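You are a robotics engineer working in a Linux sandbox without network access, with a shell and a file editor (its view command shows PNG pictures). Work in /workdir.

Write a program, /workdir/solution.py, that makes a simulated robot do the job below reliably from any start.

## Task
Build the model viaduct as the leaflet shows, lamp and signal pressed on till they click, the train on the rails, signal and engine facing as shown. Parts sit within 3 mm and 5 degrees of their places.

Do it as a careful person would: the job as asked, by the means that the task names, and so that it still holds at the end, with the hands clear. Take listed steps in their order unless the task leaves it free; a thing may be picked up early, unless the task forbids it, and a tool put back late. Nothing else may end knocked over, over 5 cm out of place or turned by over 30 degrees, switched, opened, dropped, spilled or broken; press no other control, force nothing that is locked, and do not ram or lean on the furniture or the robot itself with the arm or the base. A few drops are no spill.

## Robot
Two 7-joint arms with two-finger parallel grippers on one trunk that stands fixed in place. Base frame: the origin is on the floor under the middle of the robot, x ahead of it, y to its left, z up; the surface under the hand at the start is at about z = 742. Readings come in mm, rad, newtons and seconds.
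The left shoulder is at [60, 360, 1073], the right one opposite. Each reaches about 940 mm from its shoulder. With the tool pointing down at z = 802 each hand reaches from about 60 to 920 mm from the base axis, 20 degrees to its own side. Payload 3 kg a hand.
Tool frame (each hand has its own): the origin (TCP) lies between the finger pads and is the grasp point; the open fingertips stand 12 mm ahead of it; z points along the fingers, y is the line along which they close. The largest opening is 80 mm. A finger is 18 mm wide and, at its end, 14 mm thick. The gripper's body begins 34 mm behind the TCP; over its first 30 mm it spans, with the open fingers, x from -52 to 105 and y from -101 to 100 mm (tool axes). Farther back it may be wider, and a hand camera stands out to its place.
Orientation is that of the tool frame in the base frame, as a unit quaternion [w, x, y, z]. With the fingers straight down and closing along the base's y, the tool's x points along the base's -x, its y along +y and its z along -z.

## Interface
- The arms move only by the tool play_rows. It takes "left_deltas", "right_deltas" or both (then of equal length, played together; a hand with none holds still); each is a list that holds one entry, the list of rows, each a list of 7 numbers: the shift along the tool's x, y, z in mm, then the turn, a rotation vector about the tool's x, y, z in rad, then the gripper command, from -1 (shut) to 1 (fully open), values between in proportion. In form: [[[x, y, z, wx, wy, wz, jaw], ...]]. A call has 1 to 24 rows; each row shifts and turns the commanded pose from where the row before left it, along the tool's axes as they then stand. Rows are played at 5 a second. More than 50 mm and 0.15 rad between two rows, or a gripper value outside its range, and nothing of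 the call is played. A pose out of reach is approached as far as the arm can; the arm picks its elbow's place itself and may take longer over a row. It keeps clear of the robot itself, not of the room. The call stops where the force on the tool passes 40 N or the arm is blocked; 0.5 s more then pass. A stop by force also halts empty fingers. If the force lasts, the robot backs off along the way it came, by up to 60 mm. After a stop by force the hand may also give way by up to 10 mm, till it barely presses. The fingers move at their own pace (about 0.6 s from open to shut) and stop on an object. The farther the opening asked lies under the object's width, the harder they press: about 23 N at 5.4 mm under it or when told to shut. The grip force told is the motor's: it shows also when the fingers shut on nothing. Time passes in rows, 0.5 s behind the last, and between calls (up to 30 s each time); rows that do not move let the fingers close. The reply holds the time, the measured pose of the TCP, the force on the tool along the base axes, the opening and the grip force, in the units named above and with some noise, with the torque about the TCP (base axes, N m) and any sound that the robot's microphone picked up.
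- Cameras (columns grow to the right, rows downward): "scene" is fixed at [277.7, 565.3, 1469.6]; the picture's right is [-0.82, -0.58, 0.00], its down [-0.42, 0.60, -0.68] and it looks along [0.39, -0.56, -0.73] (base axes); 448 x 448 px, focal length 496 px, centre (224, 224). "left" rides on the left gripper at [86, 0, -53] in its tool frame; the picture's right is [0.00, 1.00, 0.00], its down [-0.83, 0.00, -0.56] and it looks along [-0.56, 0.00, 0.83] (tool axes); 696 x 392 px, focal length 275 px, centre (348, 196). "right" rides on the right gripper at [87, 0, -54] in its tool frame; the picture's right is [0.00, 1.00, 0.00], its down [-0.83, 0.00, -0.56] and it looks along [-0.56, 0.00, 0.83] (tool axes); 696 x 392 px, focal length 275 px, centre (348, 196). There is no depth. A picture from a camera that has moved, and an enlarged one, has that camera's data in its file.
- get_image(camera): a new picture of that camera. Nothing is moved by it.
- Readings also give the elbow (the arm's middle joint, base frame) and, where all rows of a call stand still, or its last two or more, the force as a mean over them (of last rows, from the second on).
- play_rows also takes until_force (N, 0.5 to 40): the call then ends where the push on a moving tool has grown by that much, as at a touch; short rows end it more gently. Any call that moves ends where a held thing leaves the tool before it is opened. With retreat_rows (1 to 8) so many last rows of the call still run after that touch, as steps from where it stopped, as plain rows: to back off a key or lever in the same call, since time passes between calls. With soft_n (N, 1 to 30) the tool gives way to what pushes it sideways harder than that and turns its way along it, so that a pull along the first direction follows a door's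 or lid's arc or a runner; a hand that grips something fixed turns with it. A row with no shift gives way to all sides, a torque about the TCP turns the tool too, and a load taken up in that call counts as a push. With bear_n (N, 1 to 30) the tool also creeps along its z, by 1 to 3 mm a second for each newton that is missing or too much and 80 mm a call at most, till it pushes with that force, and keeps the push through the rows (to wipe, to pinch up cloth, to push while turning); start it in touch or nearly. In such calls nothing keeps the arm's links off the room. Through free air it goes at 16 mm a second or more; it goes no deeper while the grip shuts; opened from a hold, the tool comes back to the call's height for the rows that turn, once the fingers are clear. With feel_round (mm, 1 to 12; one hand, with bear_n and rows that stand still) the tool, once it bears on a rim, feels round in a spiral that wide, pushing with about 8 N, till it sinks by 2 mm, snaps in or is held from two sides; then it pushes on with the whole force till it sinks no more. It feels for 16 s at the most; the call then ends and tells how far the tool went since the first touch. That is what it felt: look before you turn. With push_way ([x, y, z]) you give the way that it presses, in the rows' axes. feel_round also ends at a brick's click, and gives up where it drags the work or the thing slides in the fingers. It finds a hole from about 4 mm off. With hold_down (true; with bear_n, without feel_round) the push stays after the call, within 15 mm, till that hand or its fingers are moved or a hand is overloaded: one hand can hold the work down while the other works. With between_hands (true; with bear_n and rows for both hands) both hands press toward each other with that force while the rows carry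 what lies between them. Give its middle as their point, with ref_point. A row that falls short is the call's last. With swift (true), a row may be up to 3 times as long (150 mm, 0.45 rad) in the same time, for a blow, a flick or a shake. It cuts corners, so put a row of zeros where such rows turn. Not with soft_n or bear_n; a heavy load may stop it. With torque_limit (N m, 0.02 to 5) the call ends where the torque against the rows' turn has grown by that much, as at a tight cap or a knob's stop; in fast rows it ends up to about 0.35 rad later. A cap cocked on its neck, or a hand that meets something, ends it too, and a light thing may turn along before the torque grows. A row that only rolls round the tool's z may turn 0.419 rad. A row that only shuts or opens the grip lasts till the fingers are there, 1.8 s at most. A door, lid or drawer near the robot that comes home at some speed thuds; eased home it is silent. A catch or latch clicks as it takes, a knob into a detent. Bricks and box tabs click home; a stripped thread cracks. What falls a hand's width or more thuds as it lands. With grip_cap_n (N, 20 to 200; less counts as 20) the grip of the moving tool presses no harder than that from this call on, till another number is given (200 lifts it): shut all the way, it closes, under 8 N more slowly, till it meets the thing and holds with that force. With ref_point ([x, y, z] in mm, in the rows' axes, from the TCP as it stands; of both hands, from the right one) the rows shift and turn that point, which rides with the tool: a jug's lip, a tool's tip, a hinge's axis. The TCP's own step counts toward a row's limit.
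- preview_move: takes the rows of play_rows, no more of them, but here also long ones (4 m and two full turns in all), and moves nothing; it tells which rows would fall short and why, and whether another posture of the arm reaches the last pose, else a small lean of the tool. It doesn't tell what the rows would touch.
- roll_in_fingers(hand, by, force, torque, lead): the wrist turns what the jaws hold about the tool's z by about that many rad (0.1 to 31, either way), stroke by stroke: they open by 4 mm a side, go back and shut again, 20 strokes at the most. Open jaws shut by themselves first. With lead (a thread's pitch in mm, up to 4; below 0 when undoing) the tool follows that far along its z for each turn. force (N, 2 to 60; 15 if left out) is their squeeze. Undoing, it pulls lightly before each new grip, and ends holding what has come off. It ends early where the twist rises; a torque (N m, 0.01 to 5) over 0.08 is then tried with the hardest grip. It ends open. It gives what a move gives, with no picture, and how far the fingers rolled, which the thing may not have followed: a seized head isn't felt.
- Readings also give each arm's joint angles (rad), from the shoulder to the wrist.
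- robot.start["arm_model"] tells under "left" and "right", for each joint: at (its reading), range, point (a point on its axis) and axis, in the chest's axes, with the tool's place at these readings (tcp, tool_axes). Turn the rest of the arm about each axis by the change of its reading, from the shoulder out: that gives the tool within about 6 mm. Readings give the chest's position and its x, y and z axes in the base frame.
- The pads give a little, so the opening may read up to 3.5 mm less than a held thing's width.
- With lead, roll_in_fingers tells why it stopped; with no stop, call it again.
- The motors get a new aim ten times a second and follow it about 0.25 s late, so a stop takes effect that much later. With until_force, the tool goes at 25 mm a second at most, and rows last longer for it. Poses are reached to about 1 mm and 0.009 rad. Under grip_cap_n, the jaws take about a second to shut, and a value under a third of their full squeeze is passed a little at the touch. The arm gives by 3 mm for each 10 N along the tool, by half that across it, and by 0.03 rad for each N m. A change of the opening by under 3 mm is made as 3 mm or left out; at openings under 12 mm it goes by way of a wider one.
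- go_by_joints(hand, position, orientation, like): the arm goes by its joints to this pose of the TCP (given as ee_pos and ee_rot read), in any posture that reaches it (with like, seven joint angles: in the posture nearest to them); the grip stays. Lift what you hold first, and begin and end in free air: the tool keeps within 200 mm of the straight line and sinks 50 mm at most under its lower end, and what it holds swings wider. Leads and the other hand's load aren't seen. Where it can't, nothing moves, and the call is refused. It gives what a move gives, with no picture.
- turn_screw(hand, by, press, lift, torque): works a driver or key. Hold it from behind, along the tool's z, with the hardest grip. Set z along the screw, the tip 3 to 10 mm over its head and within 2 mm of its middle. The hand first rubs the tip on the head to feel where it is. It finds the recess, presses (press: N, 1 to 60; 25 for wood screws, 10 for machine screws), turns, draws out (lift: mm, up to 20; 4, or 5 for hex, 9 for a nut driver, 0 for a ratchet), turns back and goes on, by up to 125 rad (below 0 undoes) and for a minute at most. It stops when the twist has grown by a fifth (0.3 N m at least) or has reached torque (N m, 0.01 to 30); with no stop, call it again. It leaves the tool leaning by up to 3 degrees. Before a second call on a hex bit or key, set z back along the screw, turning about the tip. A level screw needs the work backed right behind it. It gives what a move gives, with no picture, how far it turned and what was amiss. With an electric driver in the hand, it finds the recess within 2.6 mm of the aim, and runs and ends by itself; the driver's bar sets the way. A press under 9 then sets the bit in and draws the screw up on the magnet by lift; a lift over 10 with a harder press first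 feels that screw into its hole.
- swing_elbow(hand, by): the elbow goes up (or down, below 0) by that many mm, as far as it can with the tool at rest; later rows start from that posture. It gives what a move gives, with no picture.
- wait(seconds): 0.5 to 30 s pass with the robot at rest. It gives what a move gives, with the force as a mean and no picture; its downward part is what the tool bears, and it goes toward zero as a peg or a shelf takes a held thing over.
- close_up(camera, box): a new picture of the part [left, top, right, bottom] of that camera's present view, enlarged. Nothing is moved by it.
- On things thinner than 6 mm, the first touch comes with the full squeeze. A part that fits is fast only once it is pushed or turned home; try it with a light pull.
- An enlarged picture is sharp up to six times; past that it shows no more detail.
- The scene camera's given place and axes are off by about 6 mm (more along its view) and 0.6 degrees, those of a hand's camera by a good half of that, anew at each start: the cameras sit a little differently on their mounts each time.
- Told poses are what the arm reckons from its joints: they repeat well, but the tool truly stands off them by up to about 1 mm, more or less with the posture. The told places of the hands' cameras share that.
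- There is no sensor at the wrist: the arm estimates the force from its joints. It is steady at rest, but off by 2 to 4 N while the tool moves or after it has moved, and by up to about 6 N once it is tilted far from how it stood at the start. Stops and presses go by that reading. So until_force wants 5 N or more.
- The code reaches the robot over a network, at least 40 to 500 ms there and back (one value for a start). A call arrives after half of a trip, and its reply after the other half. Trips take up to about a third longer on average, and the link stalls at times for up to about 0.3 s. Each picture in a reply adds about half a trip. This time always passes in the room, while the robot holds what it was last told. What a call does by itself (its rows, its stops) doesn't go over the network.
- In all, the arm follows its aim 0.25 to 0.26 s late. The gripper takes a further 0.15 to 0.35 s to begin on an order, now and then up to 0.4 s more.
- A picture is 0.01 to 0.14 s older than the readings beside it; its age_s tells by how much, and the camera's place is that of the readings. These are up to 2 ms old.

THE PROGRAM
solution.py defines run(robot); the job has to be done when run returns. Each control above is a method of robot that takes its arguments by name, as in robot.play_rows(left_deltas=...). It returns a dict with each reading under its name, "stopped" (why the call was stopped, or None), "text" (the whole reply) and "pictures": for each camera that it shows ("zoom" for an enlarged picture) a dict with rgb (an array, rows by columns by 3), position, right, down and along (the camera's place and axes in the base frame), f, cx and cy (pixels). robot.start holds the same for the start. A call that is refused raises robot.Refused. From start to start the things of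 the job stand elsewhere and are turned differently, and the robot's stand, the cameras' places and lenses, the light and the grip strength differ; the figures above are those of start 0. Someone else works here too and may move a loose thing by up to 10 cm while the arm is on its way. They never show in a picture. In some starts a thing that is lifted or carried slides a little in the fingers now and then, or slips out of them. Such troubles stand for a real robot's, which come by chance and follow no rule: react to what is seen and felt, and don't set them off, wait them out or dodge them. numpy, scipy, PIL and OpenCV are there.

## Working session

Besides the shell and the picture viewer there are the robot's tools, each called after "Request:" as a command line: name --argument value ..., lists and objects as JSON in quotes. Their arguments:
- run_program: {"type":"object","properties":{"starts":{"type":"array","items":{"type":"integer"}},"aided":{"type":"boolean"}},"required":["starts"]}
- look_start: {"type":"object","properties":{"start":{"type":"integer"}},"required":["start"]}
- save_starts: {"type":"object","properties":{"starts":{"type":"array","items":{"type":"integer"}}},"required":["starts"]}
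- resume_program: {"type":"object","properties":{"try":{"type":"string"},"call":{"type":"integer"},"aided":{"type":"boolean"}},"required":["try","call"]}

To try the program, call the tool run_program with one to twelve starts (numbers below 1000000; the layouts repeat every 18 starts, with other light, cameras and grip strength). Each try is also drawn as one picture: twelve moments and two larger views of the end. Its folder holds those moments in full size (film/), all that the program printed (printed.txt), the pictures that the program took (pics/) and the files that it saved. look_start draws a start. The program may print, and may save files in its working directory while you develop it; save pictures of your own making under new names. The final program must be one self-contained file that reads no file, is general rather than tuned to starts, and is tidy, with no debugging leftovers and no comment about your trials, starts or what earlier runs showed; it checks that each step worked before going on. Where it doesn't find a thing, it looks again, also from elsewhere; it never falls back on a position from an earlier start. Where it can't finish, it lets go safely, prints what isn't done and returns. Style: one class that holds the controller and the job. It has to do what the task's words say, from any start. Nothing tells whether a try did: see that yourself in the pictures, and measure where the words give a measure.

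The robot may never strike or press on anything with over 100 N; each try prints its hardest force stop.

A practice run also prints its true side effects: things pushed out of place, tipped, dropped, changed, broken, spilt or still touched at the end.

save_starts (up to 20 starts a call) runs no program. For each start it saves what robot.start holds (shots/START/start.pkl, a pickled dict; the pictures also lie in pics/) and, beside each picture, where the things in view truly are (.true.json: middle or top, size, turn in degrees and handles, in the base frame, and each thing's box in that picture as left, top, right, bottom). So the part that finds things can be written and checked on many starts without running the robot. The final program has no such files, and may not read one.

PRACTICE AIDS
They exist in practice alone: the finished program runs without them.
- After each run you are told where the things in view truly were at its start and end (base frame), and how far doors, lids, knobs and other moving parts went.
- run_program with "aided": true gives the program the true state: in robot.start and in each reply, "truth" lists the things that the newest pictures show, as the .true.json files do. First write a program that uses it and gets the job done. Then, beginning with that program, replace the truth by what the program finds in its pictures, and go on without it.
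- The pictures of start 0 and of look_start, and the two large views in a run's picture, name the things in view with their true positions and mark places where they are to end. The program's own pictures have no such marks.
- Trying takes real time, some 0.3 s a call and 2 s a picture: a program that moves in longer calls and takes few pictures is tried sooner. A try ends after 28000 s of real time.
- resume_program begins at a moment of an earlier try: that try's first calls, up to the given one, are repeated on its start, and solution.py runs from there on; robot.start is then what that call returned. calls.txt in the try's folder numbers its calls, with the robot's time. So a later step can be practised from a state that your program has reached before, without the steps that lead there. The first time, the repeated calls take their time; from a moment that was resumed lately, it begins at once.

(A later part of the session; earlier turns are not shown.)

```bash
cd /workdir; sed -n 1,300p src/60_job.py
```

```text
# ---------------------------------------------------------------- the controller and the job

HANDS = ('left', 'right')
SIDE = {'left': 1, 'right': -1}
BENCH = (300, -620, 1040, 620)
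REGRASP_COST = 9.0
PLAY = np.repeat([1.5, 0.01], 3)
INSPECTIONS = [number for number, step in enumerate(STEPS) if step[0] in ('deck', 'wagon')] + [len(STEPS)]
FELL_SHORT = 'the arm fell short'


def other_hand(hand):
    return HANDS[1 - HANDS.index(hand)]


class ViaductBuilder:
    """Finds the kit's parts and builds them in. A step that goes amiss raises RuntimeError and is tried anew."""

    def __init__(self, robot):
        self.robot = robot
        self.setbacks = (RuntimeError, ValueError, IndexError, robot.Refused)
        self.reading = start = robot.start
        self.kit = make_kit()
        chest = pose(start['chest position'], np.array(start['chest axes']).T)
        self.arms = {hand: make_arm(start['arm_model'][hand], chest) for hand in HANDS}
        self.aim = {hand: self.tool(hand) for hand in HANDS}
        self.opening = dict.fromkeys(HANDS, 80.0)
        self.mount = {hand: inverse(self.tool(hand)) @ told_camera(start['pictures'][hand]) for hand in HANDS}
        self.mount_error = {hand: pose() for hand in HANDS}
        self.grey = dict.fromkeys(HANDS, MAT_COLOUR)
        self.parked = dict.fromkeys(HANDS, False)
        self.load = {}
        self.phantoms = []
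        self.hints = []
        self.mishaps = Counter()
        self.random = np.random.default_rng(0)
        self.clicked = self.inspected = False
        self.mat = None
        self.fixtures = np.zeros((0, 3))
        self.base = SimpleNamespace(kind=self.kit['base'], frame=None, slot=None)
        self.parts = [SimpleNamespace(kind=self.kit[name], frame=None, slot=None, last_seen=None,
                                      vain_searches=0, early_moves=0, pressed=False) for name, _, _ in STEPS]
        self.slots = [SimpleNamespace(number=number, kind=self.kit[name], place=pose(at, turn(Z, heading)), part=None)
                      for number, (name, at, heading) in enumerate(STEPS)]

    # ------------------------------------------------------------ what stands where

    def things(self, but=()):
        """The base and the parts that stand somewhere known, as (shape, pose) pairs."""
        return [(thing.kind, thing.frame) for thing in (self.base, *self.parts)
                if thing.frame is not None and not any(thing is other for other in but)]

    def cloud(self, but=()):
        return np.vstack([self.fixtures, *(apply(frame, kind.skin) for kind, frame in self.things(but))])

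    def built(self):
        return [slot for slot in self.slots if slot.part]

    def loose(self, kind=None):
        return [part for part in self.parts
                if not part.slot and part.frame is not None and (kind is None or part.kind is kind)]

    def lost(self):
        return [part for part in self.parts
                if part.frame is None and all(part is not load.part for load in self.load.values())]

    def missed(self):
        """The lost parts that are searched for at once; the search for the others waits till they are needed."""
        return [part for part in self.lost() if part.last_seen is not None and part.vain_searches < 3]

    def on_model(self, point):
        return (np.abs(apply(inverse(self.base.frame), point)) < (*self.base.kind.high[:2], 160)).all()

    def lose(self, part):
        """Notes that a part is not where it was thought to be."""
        self.unseat(part)
        part.last_seen, part.frame, part.vain_searches = apply(part.frame, part.kind.centre), None, 0

    def doubt(self, part):
        """As lose, for a part that may never have been where it was thought to be."""
        self.lose(part)
        self.phantoms.append((part.kind, part.last_seen))

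    def enter(self, part, slot):
        slot.part, part.slot, part.frame = part, slot, self.base.frame @ slot.place

    def unseat(self, part):
        if part.slot:
            part.slot.part = part.slot = None

    def move_model(self, frame):
        self.base.frame = frame
        for slot in self.built():
            slot.part.frame = frame @ slot.place

    # ------------------------------------------------------------ moving

    def tool(self, hand):
        w, x, y, z = self.reading[hand + '_ee_rot']
        return pose(self.reading[hand + '_ee_pos'], Rotation.from_quat([x, y, z, w]).as_matrix())

    def gap(self, hand):
        return self.reading[hand + '_finger_gap']

    def deltas(self, hand, way):
        """The robot's argument for the rows that lead from each pose of a way to the next."""
        jaw = self.opening[hand] / 40 - 1
        rows = [[*twist_between(pose(), inverse(a) @ b).tolist(), jaw] for a, b in zip(way, way[1:])]
        return {hand + '_deltas': [rows]}

    def gets_through(self, hand, poses):
        """Whether the arm, from the posture that it has, can follow the poses."""
        way = [self.aim[hand], *poses[::-1 - len(poses) // 24][::-1]]
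        with suppress(self.robot.Refused):
            return 'every row is in reach' in self.robot.preview_move(**self.deltas(hand, way))['text']
        return False

    def play(self, hand, poses, **options):
        """Moves the tool through the poses, a row each; gives the reason if it was stopped on the way."""
        self.parked[hand] = False
        for first in range(0, len(poses), 24):
            way = [self.aim[hand], *poses[first:first + 24]]
            self.reading = self.robot.play_rows(**self.deltas(hand, way), **options)
            stopped, tool = self.reading['stopped'], self.tool(hand)
            self.clicked |= 'snap' in self.reading['text']
            self.aim[hand] = aim = nearest_on_way(way, tool) if stopped else way[-1]
            note_play(self, hand, way[1:], options) #D
            miss = twist_between(aim, tool)
            if not options and np.linalg.norm(self.reading[hand + '_force']) < 6:
                self.aim[hand] = twisted(aim, miss - miss.clip(-PLAY, PLAY) * np.repeat([0.6, 1], 3), aim[:3, 3])
            if not stopped and (np.abs(miss) > 5 * PLAY).any():
                stopped = FELL_SHORT
            self.check_load(hand)
            if stopped:
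                return stopped
        return None

    def check_load(self, hand):
        load = self.load.get(hand)
        if load and (self.gap(hand) < max(1.0, load.width - 12) or 'left the tool' in (self.reading['stopped'] or '')):
            del self.load[hand]
            load.part.frame = self.tool(hand) @ load.offset
            self.lose(load.part)
            raise RuntimeError(f'the {load.part.kind.name} slipped out of the fingers')

    def move(self, hand, *targets):
        """Goes slowly and straight through a few poses near to things; any touch is a mishap."""
        stops = [self.aim[hand], *targets]
        stopped = self.play(hand, [tool for a, b in zip(stops, stops[1:]) for tool in line(a, b, 8)], until_force=10)
        if stopped:
            raise RuntimeError('the hand met something')

    def rise(self, hand, height):
        self.play(hand, line(self.aim[hand], shifted(self.aim[hand], height * Z), 10))

    def back_off(self, hand):
        """Slides the open fingers off whatever is between them."""
        self.play(hand, line(self.aim[hand], shifted(self.aim[hand], 45 * way_off(self.aim[hand])), 10))

    def feel_toward(self, hand, target, force, step, slack=np.inf):
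        """Goes toward a pose till the push grows by the force; tells whether it got within 'slack' mm of its height.

        The force reading wanders, so a stop short of that counts only if it happens again.
        """
        for _ in range(2):
            self.play(hand, line(self.aim[hand], target, step), until_force=force)
            if self.tool(hand)[2, 3] - target[2, 3] < slack:
                return True
        return False

    def set_jaws(self, hand, opening):
        """Opens or shuts the fingers; an order that they don't follow is given again with another width."""
        before = self.gap(hand)
        for change in (0, 4, 0, 8, 0):
            self.opening[hand] = opening + (change if opening < 70 else -change)
            self.play(hand, [self.aim[hand]])
            if abs(self.gap(hand) - opening) < max(3.2, abs(before - opening) - 2):
                self.opening[hand] *= opening > 0
                return
        raise RuntimeError('the fingers do not follow')

    def way_to(self, hand, target, room=0.3):
        """Poses that lead to a target from above, where the hand and its load keep 'room' mm from all else."""
        arm, start, load, other = self.arms[hand], self.aim[hand], self.load.get(hand), other_hand(hand)
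        opening = round(max(self.gap(hand), self.opening[hand]))
        carried = [(HAND_BODY, pose()), (fingers(opening), pose())] + ([(load.part.kind, load.offset)] if load else [])
        cloud = self.cloud()
        if other in self.load:
            cloud = np.vstack([cloud, apply(self.aim[other], self.laden_skin(other))])
        if not keeps_clear(carried, [shifted(target, rise * Z) for rise in range(0, 100, 12)], cloud, room):
            return None
        far = np.linalg.norm(target[:2, 3] - start[:2, 3]) > 80
        if load and far:
            way = low_way(arm, start, target, self.laden_skin(hand), cloud, self.mat, 12 + 0.12 * load.part.kind.radius)
            if followable(arm, [start, *way]):
                return way
        over = partial(way_over, arm, carried=carried, cloud=cloud,
                       floor=110 * (far and not load), step=25 if load else 45)
        way = over(start, target)
        if way is None and solve_arm(arm, [target])[1][0] > 0:
            midway = pose((520, 200 * SIDE[hand], 960), turn(Y, 180))
            legs = [over(start, midway), over(midway, target)]
            way = None if None in legs else legs[0] + legs[1]
        return way

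    def laden_skin(self, hand):
        load = self.load[hand]
        return np.vstack([hand_skin(load.opening), apply(load.offset, load.part.kind.skin)])

    def go(self, hand, target):
        """Goes to a pose over whatever is in the way, with the other hand out of the way."""
        self.park(other_hand(hand))
        self.travel(hand, target)

    def travel(self, hand, target):
        """Goes to a pose; where the arm's posture won't allow that, it is straightened first."""
        stopped, way = FELL_SHORT, self.way_to(hand, target)
        if way and (self.wound_up(hand) < 0.9 or hand in self.load and self.gets_through(hand, way)):
            stopped = self.play(hand, way)
        if stopped == FELL_SHORT:
            self.straighten(hand)
            way = self.way_to(hand, target)
            stopped = self.play(hand, way) if way else 'there is no clear way for the hand'
        if stopped:
            raise RuntimeError(stopped)

    def wound_up(self, hand):
        """How far (rad) the shoulder is turned from the elbow-up posture that all planning reckons with."""
        angles, room, _ = solve_arm(self.arms[hand], [self.aim[hand]])
        return abs(angles[0, 0] - self.reading[hand + '_joint angles'][0]) if room[0] > 0.02 else np.pi

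    def straighten(self, hand, target=None):
        """Takes the arm, high over the bench, by its joints into the elbow-up posture."""
        goals = [pose((x, y * SIDE[hand], 1040), turn(Y, 180))
                 for x, y in ((540, 250), (480, 80), (600, 380), (440, 300))]
        self.rise(hand, max(0, 1030 - self.aim[hand][2, 3]))
        for _ in range(3):
            for goal in goals if target is None else [target, *goals]:
                x, y, z, w = Rotation.from_matrix(goal[:3, :3]).as_quat().tolist()
                like = solve_arm(self.arms[hand], [goal])[0][0].tolist()
                with suppress(self.robot.Refused):
                    self.reading = self.robot.go_by_joints(hand=hand, position=goal[:3, 3].tolist(),
                                                           orientation=[w, x, y, z], like=like)
                    note('straighten', hand, self.reading['stopped']) #D
                    self.aim[hand] = self.tool(hand)
                    return self.check_load(hand)
            self.play(hand, line(self.aim[hand], part_way(self.aim[hand], goals[0], 0.5), 25))
        raise RuntimeError('the arm cannot be straightened')

    def park(self, hand):
        if not self.parked[hand]:
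            target = pose((380, 480 * SIDE[hand], 1060), turn(Y, 180))
            self.travel(hand, target)
            if self.wound_up(hand) > 0.45:
                self.straighten(hand, target)
            self.parked[hand] = True

    # ------------------------------------------------------------ looking

    def look(self, hand, points=None, zoom=1.0):
        """A picture from a hand's camera: its middle enlarged by the zoom, or enlarged to just show the points."""
        full = self.robot.start['pictures'][hand]
        size = np.array(full['rgb'].shape[1::-1], float)
        middle = size / 2
        if points is not None:
            camera = self.tool(hand) @ self.mount[hand] @ self.mount_error[hand]
            pixels = project(SimpleNamespace(camera=camera, f=full['f'], centre=middle), points)[0].clip(0, size)
            zoom = np.clip(min(size / (np.ptp(pixels, axis=0) + 50)), 1, 3.5)
            middle = ((pixels.min(0) + pixels.max(0)) / 2).clip(size / 2 / zoom, size - size / 2 / zoom)
        if zoom > 1.1:
            frame = np.r_[middle - size / 2 / zoom, middle + size / 2 / zoom].clip(0, np.r_[size, size])
            picture = self.robot.close_up(camera=hand, box=frame.tolist())['pictures']['zoom']
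        else:
            picture = self.robot.get_image(camera=hand)['pictures'][hand]
        camera = told_camera(picture)
        held = self.load.get(hand)
        gap = held.width if held else self.gap(hand)
        tool = camera @ inverse(self.mount[hand])
        view = make_view(picture, camera @ self.mount_error[hand], tool, gap, self.grey[hand])
        note_view(self, hand, view, picture, gap) #D
        return view

    def views_from(self, hand, spots, zoom, most=6):
        """Pictures from the first of the spots (point, heading, slant, distance) that the hand can get to."""
        self.park(other_hand(hand))
        views = []
        for point, heading, slant, distance in spots:
            targets = (looking_at(point, heading + swing, slant, distance, self.mount[hand])
                       for swing in (0, 30, -30, 60, -60))
            target = next((target for target in targets if self.way_to(hand, target, 15)), None)
            if target is not None:
                self.travel(hand, target)
                views.append(self.look(hand, zoom=zoom))
            if len(views) == most:
                break
        return views

    def find_bench(self):
        """Finds the mat and, roughly, the base."""
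        for hand, x, y in (('left', 680, 0), ('right', 720, 0), ('left', 620, 120), ('right', 620, -120)):
```

```bash
cd /workdir; sed -n 380,562p src/60_job.py
```

```text
                    else:
                        self.hints.append((sureness, kind, frame))

    def times_fooled(self, kind, frame):
        """How often a part of this kind was expected at this place and wasn't there."""
        middle = apply(frame, kind.centre)
        return sum(other is kind and np.linalg.norm(middle - spot) < 0.6 * kind.radius for other, spot in self.phantoms)

    def seated(self, views, part, slot, goal):
        """How surely (0 to 1) the pictures show a part in a slot: at the goal, or where they show the slot."""
        frame, sureness = settle(views, part.kind, goal, self.things([part]), 3, loose=3)
        note_fit('built', views[0], part.kind, frame, sureness, goal) #D
        return sureness * (sureness > 0.2 and (sits_at(part.kind, frame, goal)
                                               or sits_at(part.kind, frame, self.measure_model(views, slot))))

    def review(self, views):
        """Checks the model and all parts against the pictures, as far as they show them."""
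        near = best_views(views, self.base.frame[:3, 3], 4)
        if colour_match(near, self.base.kind, self.base.frame, self.things([self.base]))[1] > 0.25:
            self.measure_model(near, self.slots[0])
        for part in reversed(self.parts):
            near = [] if part.frame is None else best_views(views, apply(part.frame, part.kind.centre))
            if not near or colour_match(near, part.kind, part.frame, self.things([part]))[1] < 0.55:
                continue
            if not (part.slot and self.bears_others(part.slot)):
                self.review_part(near, part)
            elif settle(near, part.kind, part.frame, self.things([part]), 3, loose=3)[1] < 0.4 * SURE:
                self.lose(part)

    def review_part(self, views, part):
        enough = SURE + 0.05 if part.kind.name in TRAIN else SURE - 0.08
        for slot in self.slots:
            if slot.kind is part.kind and (slot.part is None or slot.part is part):
                goal = nearest_twin(part.kind, self.base.frame @ slot.place, part.frame)
                if farthest_apart(part.kind, part.frame, goal) < 9 and self.seated(views, part, slot, goal) > enough:
                    part.frame = self.base.frame @ slot.place
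                    return
        self.unseat(part)
        part.frame, sureness = settle(views, part.kind, part.frame, self.things([part]))
        note('review', part.kind.name, sureness, part.frame) #D
        if sureness < SURE - 0.08 + 0.25 * (height_over_table(part.kind, part.frame) > 5):
            self.lose(part)

    def bears_others(self, slot):
        """Whether other built parts keep a part from being lifted out of the slot, or lowered into it."""
        above = [apply(other.place, other.kind.skin) for other in self.built() if other.place[2, 3] > slot.place[2, 3]]
        return any(gap_between(slot.kind, shifted(slot.place, 3 * Z), cloud, 0) < -1 for cloud in above)

    def look_around(self, spot, swing):
        """Reviews the surroundings of a spot and searches them for lost parts."""
        point = np.r_[spot[:2], TABLE_Z]
        spots = [(point, heading + swing, slant, 360) for heading, slant in ((0, 22), (90, 12), (180, 10), (0, 45))]
        views = self.views_from('left' if point[1] > 0 else 'right', spots, 1.5, 3)
        self.search_in(views, area_about(point, 190), swing)

    def search_in(self, views, area, swing=0):
        """Reviews what the pictures show, and searches them for lost parts: on the table and on the model."""
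        self.review(views)
        layer = cache(partial(plan_layer, views, area))
        self.find_lost(views, layer, area, usual=True)
        tops = {slot.place[2, 3] + slot.kind.high[2] for slot in self.built() if slot.kind.name in ('arch', 'track')}
        for height in (0, self.base.kind.high[2], *sorted(tops)):
            self.find_lost(views, layer, area, level=TABLE_Z + height)
        self.follow_hints(swing)

    def follow_hints(self, swing):
        """Takes a closer look at the one or two places where each lost part is most likely to be."""
        hints, self.hints = sorted(self.hints, key=lambda hint: -hint[0]), []
        for part in self.lost():
            tried = []
            for sureness, kind, frame in hints:
                spot = apply(frame, kind.centre)
                wanted = kind is part.kind and part.frame is None and sureness > (0.08, 0.12, 1)[len(tried)]
                fresh = all(np.linalg.norm(spot[:2] - other[:2]) > 20 + kind.radius / 2 for other in tried)
                if wanted and fresh and not overlaps(kind, frame, self.things()):
                    tried.append(spot)
                    self.look_closely(part, spot, swing, frame)

    def look_closely(self, part, spot, swing, hint=None):
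        """Looks for a lost part at a spot from close by: in its slot, or lying or leaning on whatever is there."""
        kind = part.kind
        angles = ((0, 25), (70, 20), (-70, 20), (180, 8), (-30, 48), (30, 55))
        spots = [(spot, heading + swing, slant, 170 + kind.radius) for heading, slant in angles]
        views = self.views_from('left' if spot[1] > 0 else 'right', spots, 1.4, 4)
        fits = [(0.0, None)]
        for slot in self.slots if views else ():
            goal = self.base.frame @ slot.place
            if slot.kind is kind and not slot.part and np.linalg.norm(apply(goal, kind.centre) - spot) < 25:
                fits.append((1.15 * self.seated(views, part, slot, goal), goal))
        if views and max(sureness for sureness, _ in fits) < VERY_SURE + 0.1:
            fits.append(search_closely(views, kind, spot, self.things(), hint))
        sureness, part.frame = max(fits, key=lambda fit: fit[0])
        note('closely', kind.name, spot, len(views), [round(float(fit[0]), 2) for fit in fits], part.frame) #D
        if sureness < SURE - 0.12:
            self.phantoms.append((kind, spot))
            part.frame = None

    def look_for_lost(self, swing):
        """Looks for each lost part where it was last seen, and if need be all over the bench."""
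        for part in self.lost():
            if part.frame is None and part.last_seen is not None and self.on_model(part.last_seen):
                self.look_closely(part, part.last_seen, swing)
            if part.frame is None and part.last_seen is not None:
                self.look_around(part.last_seen, swing)
        if self.lost():
            self.search_in(self.sweep('left', swing) + self.sweep('right', swing), BENCH, swing)
        for part in self.lost():
            part.vain_searches += 1
        if self.lost():
            raise RuntimeError(f'the {self.lost()[0].kind.name} is nowhere to be seen')

    def measure_loose(self, hand, part):
        """Takes a close look at a part that lies about; tells by how many mm it was elsewhere than thought."""
        kind, others = part.kind, self.things([part])
        view = self.look(hand, apply(part.frame, kind.corners))
        frame, sureness = settle_lengthwise([view], kind, part.frame, others, loose=3)
        note_fit('loose', view, kind, frame, sureness, part.frame) #D
        fooled = self.times_fooled(kind, part.frame)
        if sureness < (SURE if fooled % 2 else VERY_SURE + 0.2):
            frame, sureness = better_match(view, kind, frame, sureness, others)
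            note('better', sureness, frame) #D
        frame = right_way_up([view], kind, frame, others)
        if sureness < SURE - 0.05 * min(2, fooled):
            self.doubt(part)
            raise RuntimeError(f'the {kind.name} is not where it was')
        moved = farthest_apart(kind, frame, part.frame)
        part.frame = frame
        return moved

    def measure_load(self, hand, view):
        """Updates how the held part sits in the fingers, unless the picture hardly shows it."""
        load = self.load[hand]
        kind, thought = load.part.kind, view.tool @ load.offset
        if colour_match([view], kind, thought, self.things())[1] < 0.1:
            return

        def worth(fit):
            frame, sureness = fit
            climb = (frame @ inverse(load.offset))[2, 3] - view.tool[2, 3]
            return sureness - min(0.28, 0.03 * farthest_apart(kind, frame, thought)) - 0.12 * max(0, climb - 1)

        fits = [fit_in_hand(view, kind, view.tool @ pose(side * Y) @ load.offset, self.things(), reach)
                for side in (0, -1, 1) for reach in (0, 2.5, 7)]
        if max(map(worth, fits)) < SURE - 0.05:
            guesses = (view.tool @ pose(slide * Z, turn(Y, swing)) @ load.offset
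                       for slide in (0, 9) for swing in range(-75, 76, 15))
            fits += [fit_in_hand(view, kind, guess, self.things(), 7) for guess in guesses]
        frame, sureness = max(fits, key=worth)
        note_fit('load', view, kind, frame, sureness, thought) #D
        if sureness < 0.4 * SURE:
            raise RuntimeError(f'the {kind.name} has shifted in the fingers')
        load.offset = inverse(view.tool) @ frame

    def measure_model(self, views, slot):
        """Updates the model's pose; gives the slot's pose as told by the parts next to it."""
        members = [(self.base.kind, pose())]
        members += [(other.kind, other.place) for other in self.built() if other is not slot]
        others = self.things([self.base, *(other.part for other in self.built())])
        whole = assembly(members)
        for reaches in ((4,), (12, 4), (30, 10, 4)):
            frame = self.base.frame
            for reach in reaches:
                frame = slide_to_edges(views, whole, frame, others, level_moves(whole, reach), reach)
            leeway = stiffness_of((3, 3, 1.5), (0.3, 0.3, 2))
            frame, support, _ = snap_to_edges(views, whole, frame, others, leeway, spreads=(1.2, 0.6))
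            if support > 0.45 + 0.05 * (len(reaches) - 1):
                break
        else:
            note_fit('model', views[-1], whole, frame, support, self.base.frame) #D
            raise RuntimeError('the model is not where it was')
        self.move_model(frame)
        near = [place[2, 3] + form.high[2] > slot.place[2, 3] - 25 for form, place in members]
        others += [(form, frame @ place) for (form, place), close in zip(members, near) if not close]
        supports = assembly([member for member, close in zip(members, near) if close])
        leeway = stiffness_of((0.7, 0.7, 0.5), (0.3, 0.3, 0.5))
        site, support, _ = snap_to_edges(views, supports, frame, others, leeway, spreads=(0.6, 0.3, 0.2))
        note_fit('site', views[-1], supports, site, support, frame) #D
        return site @ slot.place

    # ------------------------------------------------------------ planning

    def cloud_at_turn(self, slot, part):
        """What will stand about the part when the slot's turn has come."""
```

```bash
cd /workdir; sed -n 735,1072p src/60_job.py
```

```text
                return self.move_aside(part)
        return None

    def next_move(self, slot):
        """First what covers the slot or may be caught in the model, else the slot's part, else what hems that in."""
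        if self.bears_others(slot):
            return self.dismantle()
        for part in self.loose():
            if plan := self.rescue(part, slot):
                return plan
        for part in self.loose():
            if gap_between(slot.kind, self.base.frame @ slot.place, apply(part.frame, part.kind.skin), 3) < 3:
                if plan := self.clear_away(part, slot):
                    return plan
                self.doubt(part)
                raise RuntimeError(f'the {part.kind.name} is in the way')
        parts = self.loose(slot.kind)
        if plan := self.best_plan(parts, slot):
            return plan
        neighbours = [(np.linalg.norm(other.frame[:2, 3] - spot) - other.kind.radius, other) for part in parts
                      for spot in (part.frame[:2, 3], (480, 0)) for other in self.loose() if other is not part]
        for distance, other in sorted(neighbours, key=lambda item: item[0]):
            if distance < 130 and (plan := self.move_aside(other)):
                return plan
        for part in parts:
            self.doubt(part)
        raise RuntimeError(f'there is no way to take the {slot.kind.name} to its place')

    # ------------------------------------------------------------ handling

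    def take(self, plan):
        """Goes over the part, looks again, and grips it; gives the plan as it then stands."""
        part = plan.part
        for _ in range(4):
            note_plan(plan) #D
            hand, grasp = plan.hand, plan.grasp
            if abs(self.opening[hand] - grasp.opening) > 1:
                self.set_jaws(hand, grasp.opening)
            self.go(hand, shifted(part.frame @ grasp.taking, 50 * way_off(part.frame @ grasp.taking)))
            if self.measure_loose(hand, part) < 5:
                break
            plan = self.best_plan([part], plan.slot, plan.early)
            if plan is None:
                raise RuntimeError(f'the {part.kind.name} cannot be taken where it now lies')
        else:
            raise RuntimeError(f'the {part.kind.name} does not keep still')
        target = part.frame @ grasp.taking
        self.move(hand, shifted(target, 35 * way_off(target)))
        if not self.feel_toward(hand, target, 7, 5, slack=2):
            self.doubt(part)
            raise RuntimeError(f'the fingers met something on their way to the {part.kind.name}')
        self.load[hand] = self.grip(hand, part, grasp, target)
        part.frame = None
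        return plan

    def grip(self, hand, part, grasp, target):
        """Shuts the fingers at a grasp's pose; gives the load that they then hold."""
        self.set_jaws(hand, 0)
        if abs(self.gap(hand) + 1 - grasp.width) > 3.5:
            self.phantoms.append((part.kind, apply(target @ inverse(grasp.taking), part.kind.centre)))
            raise RuntimeError(f'the fingers missed the {part.kind.name}')
        off_centre = twist_between(pose(), inverse(self.tool(hand)) @ target) * (1, 0, 1, 0, 1, 0)
        return SimpleNamespace(part=part, width=grasp.width, opening=grasp.opening,
                               offset=twisted(inverse(grasp.frame), off_centre, np.zeros(3)))

    def look_at_load(self, hand, around=()):
        """Measures the held part; gives the picture, in which that part now counts as blocking the view."""
        load = self.load[hand]
        view = self.look(hand, np.vstack([apply(self.tool(hand) @ load.offset, load.part.kind.corners), *around]))
        self.measure_load(hand, view)
        view.blockers.append((load.part.kind, view.tool @ load.offset))
        return view

    def release(self, hand):
        self.set_jaws(hand, self.load[hand].opening)
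        load = self.load.pop(hand)
        load.part.frame = self.tool(hand) @ load.offset
        self.back_off(hand)

    def set_down(self, hand, frame):
        """Leaves the held part on the table."""
        load = self.load[hand]
        self.go(hand, shifted(frame @ inverse(load.offset), 25 * Z))
        self.look_at_load(hand)
        target = frame @ inverse(load.offset)
        if angle_between(target, self.aim[hand]) > 12:
            raise RuntimeError(f'the {load.part.kind.name} has swung round in the fingers')
        self.move(hand, shifted(target, 9 * Z))
        self.feel_toward(hand, shifted(target, -7 * Z), 5, 1.5, slack=10)
        wide = min(80, load.opening + 24)
        if crowding(target, wide, self.cloud()) < 2 and height_over_table(fingers(wide), target) > 2:
            load.opening = wide
        self.release(hand)
        load.part.frame = shifted(load.part.frame, (frame[2, 3] - load.part.frame[2, 3]) * Z)

    def hand_over(self, plan):
        """Passes the held part to the other hand."""
        giver, taker = plan.hand, other_hand(plan.hand)
        load = self.load[giver]
        self.go(giver, plan.meeting @ inverse(load.offset))
        self.look_at_load(giver)
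        target = self.tool(giver) @ load.offset @ plan.second.frame
        self.set_jaws(taker, plan.second.opening)
        self.travel(taker, target @ pose(-60 * Z))
        self.move(taker, target)
        taken = self.grip(taker, load.part, plan.second, target)
        self.set_jaws(giver, load.opening)
        self.load = {taker: taken}
        self.play(giver, line(self.aim[giver], self.aim[giver] @ pose(-60 * Z), 10))

    def line_up(self, hand, slot, twin, views, height):
        """Brings the held part to a height over its slot; gives the poses of the part and the tool that seat it."""
        load = self.load[hand]
        goal = self.base.frame @ slot.place @ twin
        for leeway in (2.5, 2.5, 3.2, 4):
            target = shifted(goal @ inverse(load.offset), height * Z)
            if angle_between(target, self.aim[hand]) > 6:
                self.rise(hand, 20)
                self.go(hand, shifted(target, 12 * Z))
            self.move(hand, shifted(target, max(0, self.aim[hand][2, 3] - target[2, 3] - 8) * Z), target)
            around = [apply(goal, slot.kind.corners) + 25 * spread for spread in (X, Y, -X, -Y, -Z)]
            view = self.look_at_load(hand, around)
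            held = view.tool @ load.offset
            goal = self.measure_model([*views, view], slot) @ twin
            if slot.kind.name == 'lamp':
                goal = upright_like(goal, held)
            miss = apply(shifted(goal, height * Z), slot.kind.corners) - apply(held, slot.kind.corners)
            note('miss', np.abs(miss).max(0)) #D
            if np.linalg.norm(miss * (1, 1, 0.5), axis=1).max() < leeway:
                return goal, goal @ inverse(held) @ self.aim[hand]
        raise RuntimeError(f'the {slot.kind.name} will not line up')

    def land(self, hand, target, height, force=7, step=1.5, depth=2.5, slack=3):
        """Lowers the held part from a height at which it is clear of the model; gives how high it comes to rest."""
        if self.aim[hand][2, 3] < target[2, 3] + height - 3:
            self.rise(hand, target[2, 3] + height - self.aim[hand][2, 3])
        self.move(hand, shifted(target, (height - 1.5) * Z))
        self.feel_toward(hand, shifted(target, -depth * Z), force, step, slack)
        note('landed', self.tool(hand)[2, 3] - target[2, 3]) #D
        return self.tool(hand)[2, 3] - target[2, 3]

    def seat(self, hand, slot, target, height):
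        """Lowers the held part into its slot, feeling round if it lands high; tells whether it went in."""
        if slot.kind.name in POSTS:
            return self.find_stud(hand, target, height) and self.press_on(hand)
        if slot.kind.name in INLAYS:
            return self.find_groove(hand, target, height)
        limit = 3.2 if slot.place[2, 3] < self.base.kind.high[2] else 2
        first = self.land(hand, target, height)
        sides = (shifted(target, 2.2 * self.base.frame[:3, :3] @ side) for side in (Y, -Y, X, -X))
        low_enough = first < limit or any(self.land(hand, aim, height) < min(limit, first - 0.6) for aim in sides)
        return low_enough and not self.has_swung(hand)

    def has_swung(self, hand):
        """Whether a bump has turned the held part in the fingers."""
        before = self.load[hand].offset
        self.look_at_load(hand)
        return angle_between(before, self.load[hand].offset) > 8

    def find_stud(self, hand, target, height):
        self.clicked = False
        sides = [0 * X, *(turn(Z, heading) @ X for heading in (0, 180, 60, 240, 120, 300))]
        return any(self.land(hand, shifted(target, 1.3 * side), height, 6, 1.2, slack=8) < 5.5 for side in sides)

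    def find_groove(self, hand, target, height):
        """With one end on the rim a long part lands only a little higher than when it is in: this compares."""
        earlier = []
        for across in (0, 1.8, -1.8):
            for along in (0, 2.4, 0, -2.4, 1.2, -1.2, 3.6, -3.6):
                aim = shifted(target, self.base.frame[:3, :2] @ (along, across))
                landing = self.land(hand, aim, height, depth=5.5, slack=0)
                if landing > 4:
                    break
                if earlier and landing < min(2.2, max(earlier) - 1.3, min(earlier) + 0.6):
                    return True
                earlier.append(landing)
        return False

    def outlooks(self, hand, slot, over):
        """Poses near the one over a slot from which the held part doesn't hide it; a parapet needs a step back."""
        sides = [side * 55 * over[:3, 1] for side in (1, -1)]
        sides.sort(key=lambda side: np.linalg.norm((over[:3, 3] + side)[:2] - (60, 360 * SIDE[hand])))
        steps = (50, 30, 0) if slot.kind.name == 'parapet' else (0,)
        return [shifted(over, side + step * unit(over[:3, 0] * (1, 1, 0))) for step in steps for side in sides]

    def build_in(self, hand, slot, twin):
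        """Carries the held part to its slot, seats it and lets go."""
        load, cloud = self.load[hand], self.cloud()
        goal = self.base.frame @ slot.place @ twin
        clear = (rise for rise in range(11, 60, 2) if gap_between(slot.kind, shifted(goal, rise * Z), cloud, 4) >= 4)
        height = next(clear, 60)
        over = shifted(goal @ inverse(load.offset), (height + 18) * Z)
        self.go(hand, next((tool for tool in self.outlooks(hand, slot, over) if self.way_to(hand, tool, 10)), over))
        views = [self.look_at_load(hand, [apply(goal, 1.5 * slot.kind.corners) - 40 * Z])]
        self.go(hand, shifted(self.measure_model(views, slot) @ twin @ inverse(load.offset), (height + 12) * Z))
        for _ in range(3):
            goal, target = self.line_up(hand, slot, twin, views, height)
            if self.seat(hand, slot, target, height):
                load.part.pressed = slot.kind.name in POSTS
                self.release(hand)
                return self.check_built_in(hand, slot, load.part, goal)
            self.rise(hand, height)
        raise RuntimeError(f'the {slot.kind.name} does not go in')

    def press_on(self, hand):
        """Presses a post that has found its stud harder and harder; tells whether it clicked home.

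        The studs stand outside the deck's supports, so the push is kept leaning toward the model's middle.
        """
        inward = -self.base.frame[:3, 1]
        touch, start, lean = self.tool(hand)[:3, 3], self.aim[hand], np.zeros(3)
        for depth in range(4, 30, 3):
            if self.clicked or np.linalg.norm(self.reading[hand + '_force']) > 33:
                break
            lean += 0.7 * (touch + 0.4 * inward - self.tool(hand)[:3, 3]) * (1, 1, 0) + 0.4 * inward
            lean *= min(1, 0.4 * depth / np.linalg.norm(lean))
            self.feel_toward(hand, shifted(start, lean - depth * Z), 25, 1.2)
            note('press', depth, lean, (self.tool(hand)[:3, 3] - touch) @ self.base.frame[:3, :3]) #D
        self.play(hand, line(self.aim[hand], at_height(start, self.tool(hand)[2, 3] - 0.5), 4))
        note('pressed', self.clicked, self.tool(hand)[2, 3] - touch[2]) #D
        return self.clicked

    def check_built_in(self, hand, slot, part, goal):
        view = self.look(hand, apply(goal, 1.6 * slot.kind.corners - 0.6 * slot.kind.centre))
        if self.seated([view], part, slot, goal) < VERY_SURE:
            self.lose(part)
            raise RuntimeError(f'the {slot.kind.name} does not sit right')
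        self.enter(part, slot)

    # ------------------------------------------------------------ the job

    def advance(self, slot):
        """Moves a part into the slot, or a stage nearer to it."""
        goal = self.base.frame @ slot.place
        for part in self.loose(slot.kind):
            if sits_at(part.kind, part.frame, goal) and part.pressed == (part.kind.name in POSTS):
                return self.enter(part, slot)
            if part.pressed and np.linalg.norm(part.frame[:3, 3] - goal[:3, 3]) < 6:
                raise RuntimeError(f'the {part.kind.name} has clicked on askew')
        self.inspected = False
        plan = self.take(self.next_move(slot))
        plan.part.early_moves += plan.early
        self.rise(plan.hand, 25)
        if plan.meeting is not None:
            self.hand_over(plan)
            self.set_down(other_hand(plan.hand), plan.end)
        elif plan.twin is None:
            self.set_down(plan.hand, plan.end)
        else:
            self.build_in(plan.hand, slot, plan.twin)

    def inspect(self):
        """Looks the model over from both ends."""
        for end in (-70, 70):
            point = apply(self.base.frame, (end, 0, 125))
            hand = 'left' if point[1] > self.base.frame[1, 3] else 'right'
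            self.review(self.views_from(hand, [(point, heading, 25, 210) for heading in (-35, 35)], 1.9))
        self.inspected = True

    def put_away(self, hand):
        """Gets rid of the held part on a free spot: lying as it can rest if possible, else just as it hangs."""
        load = self.load[hand]
        kind, cloud, jaws = load.part.kind, self.cloud(), fingers(load.opening)
        grasp, spots = SimpleNamespace(frame=inverse(load.offset), opening=load.opening), self.free_spots(kind, cloud)
        stages = [stage for spot in spots for stage in stages_at(spot, kind, self.tool(hand) @ load.offset, cloud)]
        costs = [grasp_costs([self.arms[hand]], kind, stage, [grasp], cloud)[0, 0] for stage in stages]
        targets = [stages[i] @ grasp.frame for i in np.argsort(costs)[:12] if np.isfinite(costs[i])]
        for spot, heading in product(spots, (0, 45, -45, 90, -90)):
            tool = pose(spot, turn(Z, heading) @ turn(Y, 180))
            lowest = min(height_over_table(kind, tool @ load.offset), height_over_table(jaws, tool))
            targets.append(shifted(tool, -lowest * Z))
        target = next((target for target in targets if self.way_to(hand, shifted(target, 12 * Z))), targets[0])
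        self.go(hand, shifted(target, 45 * Z))
        spare = min(height_over_table(form, target) for form in (HAND_BODY, jaws))
        self.feel_toward(hand, shifted(target, -min(spare, 20) * Z), 6, 3)
        self.release(hand)
        self.lose(load.part)

    def withdraw(self):
        """Frees the hands from whatever they touch or hold."""
        for hand in HANDS:
            if hand not in self.load and self.opening[hand] == 0:
                self.set_jaws(hand, min(80, self.gap(hand) + 9))
            if hand in self.load:
                self.rise(hand, 25)
                self.put_away(hand)
            elif self.aim[hand][2, 3] < TABLE_Z + 200:
                self.back_off(hand)

    def recover(self, spot, swing):
        """Clears up after a mishap at a spot, and looks how things stand now."""
        self.withdraw()
        if not self.missed():
            self.look_around(spot, swing)

    def build(self):
        """Works on the first empty slot till there is none; after a mishap it clears up and looks again first."""
        spot = None
        for _ in range(130):
            number = next((slot.number for slot in self.slots if not slot.part), len(self.slots))
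            swing = 25 * self.mishaps[number] - 25
            try:
                note_state(self) if spot is None else 0 #D
                if spot is not None:
                    self.recover(spot, swing)
                    spot = None
                elif number in INSPECTIONS and not self.inspected:
                    self.inspect()
                elif number == len(self.slots):
                    return
                elif self.missed() or any(part.kind is self.slots[number].kind for part in self.lost()):
                    self.look_for_lost(swing)
                else:
                    self.advance(self.slots[number])
            except self.setbacks as mishap:
                note('MISHAP', mishap) #D
                self.mishaps[number] += 1
                spot = min((self.tool(hand)[:3, 3] for hand in HANDS), key=lambda position: position[2])
                if self.mishaps[number] > 11:
                    raise
        raise RuntimeError('the work gets no further')

    def run(self):
        try:
            self.survey()
            self.build()
        except self.setbacks as mishap:
            missing = ', '.join(slot.kind.name for slot in self.slots if not slot.part)
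            print(f'Gave up: {mishap}. Not built in: {missing or "nothing, but the last check is not done"}.')
        for step in (self.withdraw, self.withdraw, *(partial(self.park, hand) for hand in HANDS)):
            try:
                step()
            except self.setbacks as mishap:
                print(f'Could not clear the hands away: {mishap}.')


def run(robot):
    ViaductBuilder(robot).run()
```

```bash
cd /workdir; cat src/20_kit.py; grep -n "def " src/35_find.py src/30_fit.py
```

```text
# ---------------------------------------------------------------- the kit
# Each part's origin is the middle of its underside; x runs along the viaduct and z up.

def base_solids():
    solids = [block(270, 120, (0, 7), 'black'), box((-18, 18), (-60, 60), (7, 8.2), 'water')]
    for side in (-1, 1):
        xs = sorted((18 * side, 135 * side))
        pockets = [(35 * side, 0, 24.8, 40.8), (107 * side, 0, 28.8, 40.8)] + [(-70, -44, 30.8, 20.8)] * (side < 0)
        solids.append(box(xs, (-60, 60), (7, 10), 'earth', 'cream'))
        solids += plate(xs, (-60, 60), (10, 16), pockets, 'earth', 'grass')
    return solids


def pier_solids():
    return [block(24, 40, (0, 4.8), 'stone', chamfer=(1.2, 0)), block(19.8, 35.8, (4.8, 50), 'brick'),
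            block(28, 44, (50, 54), 'stone', 'cream'),
            *plate((-14, 14), (-22, 22), (54, 59), [(0, 0, 20.8, 36.8)], 'stone')]


def abutment_solids():
    return [block(28, 40, (0, 4.6), 'stone', chamfer=(1.2, 0)), block(23.8, 35.8, (4.6, 50), 'brick'),
            box((-16, 14), (-22, 22), (50, 54), 'stone', 'pit'),
            *plate((-16, 14), (-22, 22), (54, 59), [(-6.9, 0, 11, 36.8)], 'stone'),
            block(13, 35.9, (59, 90), 'brick', at=(5.45, 0)),
            block(13, 35.9, (90, 94), 'stone', at=(5.45, 0), chamfer=(0, 1.2))]


def hut_solids():
    roof = [(x, y, z) for x in (-15.4, 15.4) for y, z in ((-10.8, 22.2), (10.8, 22.2), (0, 31.1))]
    return [block(30, 20, (0, 6), 'earth', chamfer=(1, 0)), block(29.6, 19.9, (6, 22.2), 'wall'),
            block(5.4, 20.1, (6, 19), 'door'), solid(roof, 'wall', 'slate')]


def arch_solids():
    solids = [*plate((-34.55, 34.55), (-18, 18), (34.1, 40), [(0, 0, 17.6, 17.6)], 'red')]
    vault = [(25 * np.cos(a), 5 + 25 * np.sin(a)) for a in np.radians(np.linspace(0, 180, 9))]
    for (x0, z0), (x1, z1) in zip(vault, vault[1:]):
        solids.append(solid([(x, y, z) for y in (-17.9, 17.9)
                             for x, low in ((x0, z0), (x1, z1)) for z in (low, 34.1)], 'brick'))
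    for side in (-1, 1):
        solids.append(block(9.5, 36, (0, 4.9), 'stone', at=(29.75 * side, 0), chamfer=(1.2, 0)))
        solids.append(block(9.5, 35.8, (4.9, 34.1), 'brick', at=(29.75 * side, 0)))
    return solids


def deck_solids():
    pockets = [(0, 0, 200.8, 25), (0, 21.5, 170.8, 8.6), (0, -21.5, 170.8, 8.6)]
    return [*(block(16, 16, (0, 5), 'stone', at=(x, 0), chamfer=(1.2, 0)) for x in (-70, 0, 70)),
            block(242, 58.2, (5, 11), 'stone', 'cream'), *plate((-121, 121), (-29.1, 29.1), (11, 15), pockets, 'stone'),
            *(lathe([(2.5, 15), (2.5, 20.3), (1.4, 22)], 'brass', (x, 21.5), 12) for x in (-103, 103))]


def track_solids():
    return [block(200, 24.2, (0, 9), 'ballast', chamfer=(1.2, 0)),
            *(block(200, 2.1, (9, 11.5), 'black', 'steel', at=(0, y)) for y in (-8.1, 8.1))]


def parapet_solids():
    return [block(170, 7.9, (0, 16.4), 'brick', chamfer=(1, 0)), block(170, 8.2, (16.4, 18.4), 'stone')]


def post_foot(paint):
    return [solid(lathe([(7.5, 0), (7.5, 8)], paint).points @ turn(Z, 22.5), paint),
            lathe([(7.5, 8), (7.5, 13), (2.9, 16)], paint)]


def lamp_solids():
    return [*post_foot('dark green'), lathe([(2.45, 16), (2, 38)], 'dark green'),
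            lathe([(2.6, 38), (4.7, 45)], 'glass'), lathe([(5.2, 45), (0.8, 49)], 'dark green')]


def signal_solids():
    return [*post_foot('white'), lathe([(2.45, 16), (2, 51.5)], 'white'), lathe([(2.6, 51.5), (0.3, 55.5)], 'black'),
            *(box(xs, (-3.2, -2), (43.6, 48.2), paint)
              for xs, paint in (((-15, -12), 'scarlet'), ((-12, -9.6), 'white'), ((-9.6, 2.6), 'scarlet')))]


def wheels(xs):
    rim = [(6 * np.cos(a), side, 6 + 6 * np.sin(a)) for a in np.radians(range(0, 360, 30)) for side in (-1.2, 1.2)]
    return [solid(np.add((x, y, 0), rim), 'black') for x in xs for y in (-7.5, 7.5)]


def wagon_solids():
    return [block(43.8, 23.9, (9.2, 12.6), 'black'),
            block(44.2, 23.9, (12.6, 26.4), 'yellow', 'load'), *wheels((-11, 11)),
            *(block(1, 22.2, (6.3, 12.5), 'scarlet', at=(x, 0)) for x in (-21.8, 21.8))]


def engine_solids():
    roof = [(x, side * y, z) for x in (-25.9, -8.9) for side in (-1, 1) for y, z in ((12.4, 36.3), (6.5, 38.7))]
    return [block(52.6, 24, (10.8, 13.6), 'black'), block(30, 12.6, (4, 10.8), 'black'), *wheels((-13, 13)),
            box((-24.7, -9.9), (-12.3, 12.3), (13.6, 36.3), 'green'), solid(roof, 'black'),
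            box((-9.9, 14), (-12, 12), (13.6, 23.9), 'green'),
            lathe([(7.6, -9.9), (7.6, 18)], 'green', (0, 23.2), 12, True),
            lathe([(7.6, 18), (7.6, 24.7)], 'black', (0, 23.2), 12, True),
            lathe([(3.8, 29), (3.8, 33.2), (1.9, 35.2)], 'brass', (4, 0)),
            lathe([(2.2, 29), (2.9, 39)], 'black', (21.2, 0)),
            *(block(0.7, 22.1, (7.8, 13.5), 'scarlet', at=(x, 0)) for x in (-26.65, 26.65))]


def resting_poses(form, symmetry):
    """The ways a shape can lie on a flat top, each as a pose with the shape's centre over the origin."""
    hulls = [ConvexHull(s.points) for s in form.solids]
    mass_centre = np.average([h.points.mean(0) for h in hulls], axis=0, weights=[h.volume for h in hulls])
    facets = ConvexHull(form.corners).equations
    heights = -(facets[:, :3] @ mass_centre + facets[:, 3])
    downs = []
    for down in (-Z, X, -X, Y, -Y, Z):
        for _ in range(20):
            down = facets[np.argmax(facets[:, :3] @ down / heights), :3]
        sole = form.corners[form.corners @ down > (form.corners @ down).max() - 0.3]
        steady = np.ptp(sole, axis=0).max() > 0.25 * np.ptp(form.corners @ down)
        if steady and all(down @ twin[:3, :3] @ other < 0.95 for other in downs for twin in symmetry):
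            downs.append(down)
    return [lowered(form, down) for down in downs]


def leaning_poses(form, symmetry):
    """Poses in which a shape stands on one of its edges, as it does when it leans on something."""
    downs = []
    for axis, angle in product((X, Y, Z), np.arange(0, 360, 22.5)):
        down = turn(axis, angle) @ np.roll(axis, 1)
        low = np.ptp(form.corners @ down) < 105
        if low and angle % 90 and all(down @ twin[:3, :3] @ other < 0.98 for other in downs for twin in symmetry):
            downs.append(down)
    return [lowered(form, down) for down in downs]


def lowered(form, down):
    """The pose in which a direction of a shape points down, its centre over the origin and its lowest point at 0."""
    rotation = Rotation.align_vectors([-Z], [down])[0].as_matrix()
    middle = rotation @ form.centre
    return pose((-middle[0], -middle[1], -(form.corners @ rotation[2]).min()), rotation)


def make_kind(name, solids, fold=1, spacing=4.0):
    """A kind of part: its shape, the turns about z that leave it looking the same, and its ways to lie."""
    kind = shape(solids, spacing)
    kind.name = name
    kind.symmetry = [pose(rotation=turn(Z, 360 * i / fold)) for i in range(fold)]
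    kind.rests = resting_poses(kind, kind.symmetry)
    kind.leanings = leaning_poses(kind, kind.symmetry)
    kind.pinches = cache(partial(pinches_of, kind))
    return kind


def make_kit():
    kinds = [make_kind('base', base_solids(), spacing=5),
             make_kind('abutment', abutment_solids()), make_kind('pier', pier_solids(), 2),
             make_kind('hut', hut_solids(), 2, 3), make_kind('arch', arch_solids(), 2),
             make_kind('deck', deck_solids()), make_kind('track', track_solids(), 2),
             make_kind('parapet', parapet_solids(), 2), make_kind('lamp', lamp_solids(), 8, 2.5),
             make_kind('signal', signal_solids(), spacing=2.5), make_kind('wagon', wagon_solids(), 2, 3),
             make_kind('engine', engine_solids(), spacing=3)]
    return {kind.name: kind for kind in kinds}


# The leaflet's steps in their order: the part, its place on the base, and its turn about z there.
STEPS = [('abutment', (-107, 0, 10), 180), ('abutment', (107, 0, 10), 0),
         ('pier', (-35, 0, 10), 0), ('pier', (35, 0, 10), 0), ('hut', (-70, -44, 10), 0),
         ('arch', (-70, 0, 64), 0), ('arch', (70, 0, 64), 0), ('arch', (0, 0, 64), 0),
         ('deck', (0, 0, 99), 0), ('track', (0, 0, 110), 0),
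         ('parapet', (0, 21.5, 109), 0), ('parapet', (0, -21.5, 109), 0),
         ('lamp', (-103, 21.5, 114), 0), ('signal', (103, 21.5, 114), 0),
         ('wagon', (-36, 0, 119.6), 0), ('engine', (36, 0, 119.6), 0)]
POSTS = ('lamp', 'signal')
INLAYS = ('track', 'parapet')
TRAIN = ('wagon', 'engine')


# ---------------------------------------------------------------- the hand, in the tool frame

def finger_solids(gap, grown=0.0):
    """Pad, slanting shank and root of both fingers."""
    sections = [(9, [(12, 0, 14.5), (-8, 0, 15.5)]), (10, [(-6, 8, 14.5), (-23, 17, 26.5)]),
                (10.5, [(-23, 10.5, 26.5), (-36, 10.5, 26.5)])]
    return [solid([(a * (half + grown), side * (gap / 2 + y), z + grown * (z > 0)) for a in (-1, 1)
                   for z, inner, outer in levels for y in (inner - grown, outer + grown)], 'black')
            for side in (-1, 1) for half, levels in sections]


def hand_body_solids():
    """Palm, the box on its back, the camera on its stalk, and the wrist."""
    camera = [(75, -66), (92, -48), (113, -62), (97, -84), (30, -98), (30, -85)]
    return [solid([(a * x, b * y, z) for x, y, z in ((20, 101, -34), (32, 104, -102))
                   for a in (-1, 1) for b in (-1, 1)], 'white'),
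            box((-52, -20), (-17, 17), (-84, -44), 'black'),
            solid([(x, y, z) for x, z in camera for y in (-16, 16)], 'black'),
            lathe([(52, -270), (50, -100)], 'white'), box((0, 80), (-80, 80), (-160, -110), 'white')]


@cache
def fingers(gap, grown=0.0):
    return body(finger_solids(gap, grown))


@cache
def hand_skin(gap):
    return np.vstack([shape(hand_body_solids(), 12).skin, shape(finger_solids(gap), 6).skin])


HAND_BODY = body(hand_body_solids())
LENS = np.array([86.0, 0.0, -53.0])
src/35_find.py:32:def tones(image):
src/35_find.py:36:def packed(colours):
src/35_find.py:40:def unpacked(colours):
src/35_find.py:44:def likeness(colours, paint, shade=0.0, shadow=0.0):
src/35_find.py:53:def in_daylight(paints, upward):
src/35_find.py:58:def told_camera(picture):
src/35_find.py:63:def balanced(image, grey):
src/35_find.py:80:def make_view(picture, camera, tool, gap, grey=MAT_COLOUR):
src/35_find.py:90:def masked(view, bodies):
src/35_find.py:100:def plan_layer(views, area, z):
src/35_find.py:134:def look_from_above(kind, rest):
src/35_find.py:160:def likely_poses(layer, area, kind, rest, level, taken, count, depth):
src/35_find.py:170:    def padded(z, paint):
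src/35_find.py:202:def overlaps(kind, frame, bodies, depth=2.5):
src/35_find.py:214:def colour_match(views, form, frame, others):
src/35_find.py:240:def level_moves(form, reach):
src/35_find.py:244:def settle(views, kind, frame, others, reach=4.0, loose=1.0):
src/35_find.py:265:def settle_lengthwise(views, kind, frame, others, loose=1.0):
src/35_find.py:274:def best_views(views, point, count=3):
src/35_find.py:276:    def worth(view):
src/35_find.py:283:def right_way_round(views, kind, frame):
src/35_find.py:289:    def marked(heading):
src/35_find.py:298:def right_way_up(views, kind, frame, others):
src/35_find.py:307:def find_mat(layer, area):
src/35_find.py:317:def find_leaflets(layer, area, mat):
src/35_find.py:330:def find_strangers(views, known, mat):
src/35_find.py:339:def refined(views, kind, guess, known, loose):
src/35_find.py:351:def search(views, layer, area, kind, rests, known, level=TABLE_Z, count=4, loose=1.0):
src/35_find.py:363:def area_about(spot, reach):
src/35_find.py:367:def search_closely(views, kind, spot, known, hint=None):
src/35_find.py:387:def better_match(view, kind, frame, sureness, others):
src/35_find.py:392:    def covered(place):
src/35_find.py:404:def sight_base(view, kind, frame, reaches):
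src/35_find.py:418:def calibrate(views, kind, frame, reaches):
src/35_find.py:424:    def poses_of(unknowns):
src/35_find.py:427:    def misfit(unknowns):
src/30_fit.py:3:def project(view, points):
src/30_fit.py:10:def in_picture(view, pixels, margin=0):
src/30_fit.py:15:def log_light(rgb):
src/30_fit.py:19:def lookup(image, pixels):
src/30_fit.py:25:def unblocked(view, points, bodies):
src/30_fit.py:39:def trace_edges(view, form, frame, others, reach, width):
src/30_fit.py:76:def trace_all(views, form, frame, others, reach, width):
src/30_fit.py:81:def nearest_steps(trace, expected, spread):
src/30_fit.py:94:def slide_to_edges(views, form, frame, others, moves, reach):
src/30_fit.py:109:def share_found(form, traces, found):
src/30_fit.py:118:def snap_to_edges(views, form, frame, others, stiffness, prior=None, spreads=(1.0, 0.5, 0.25)):
src/30_fit.py:147:def stiffness_of(shifts, degrees, axes=np.eye(3)):
src/30_fit.py:153:def sureness_of(support, colour, showing=1.0):
src/30_fit.py:158:def fit_in_hand(view, kind, frame, others, reach):
```

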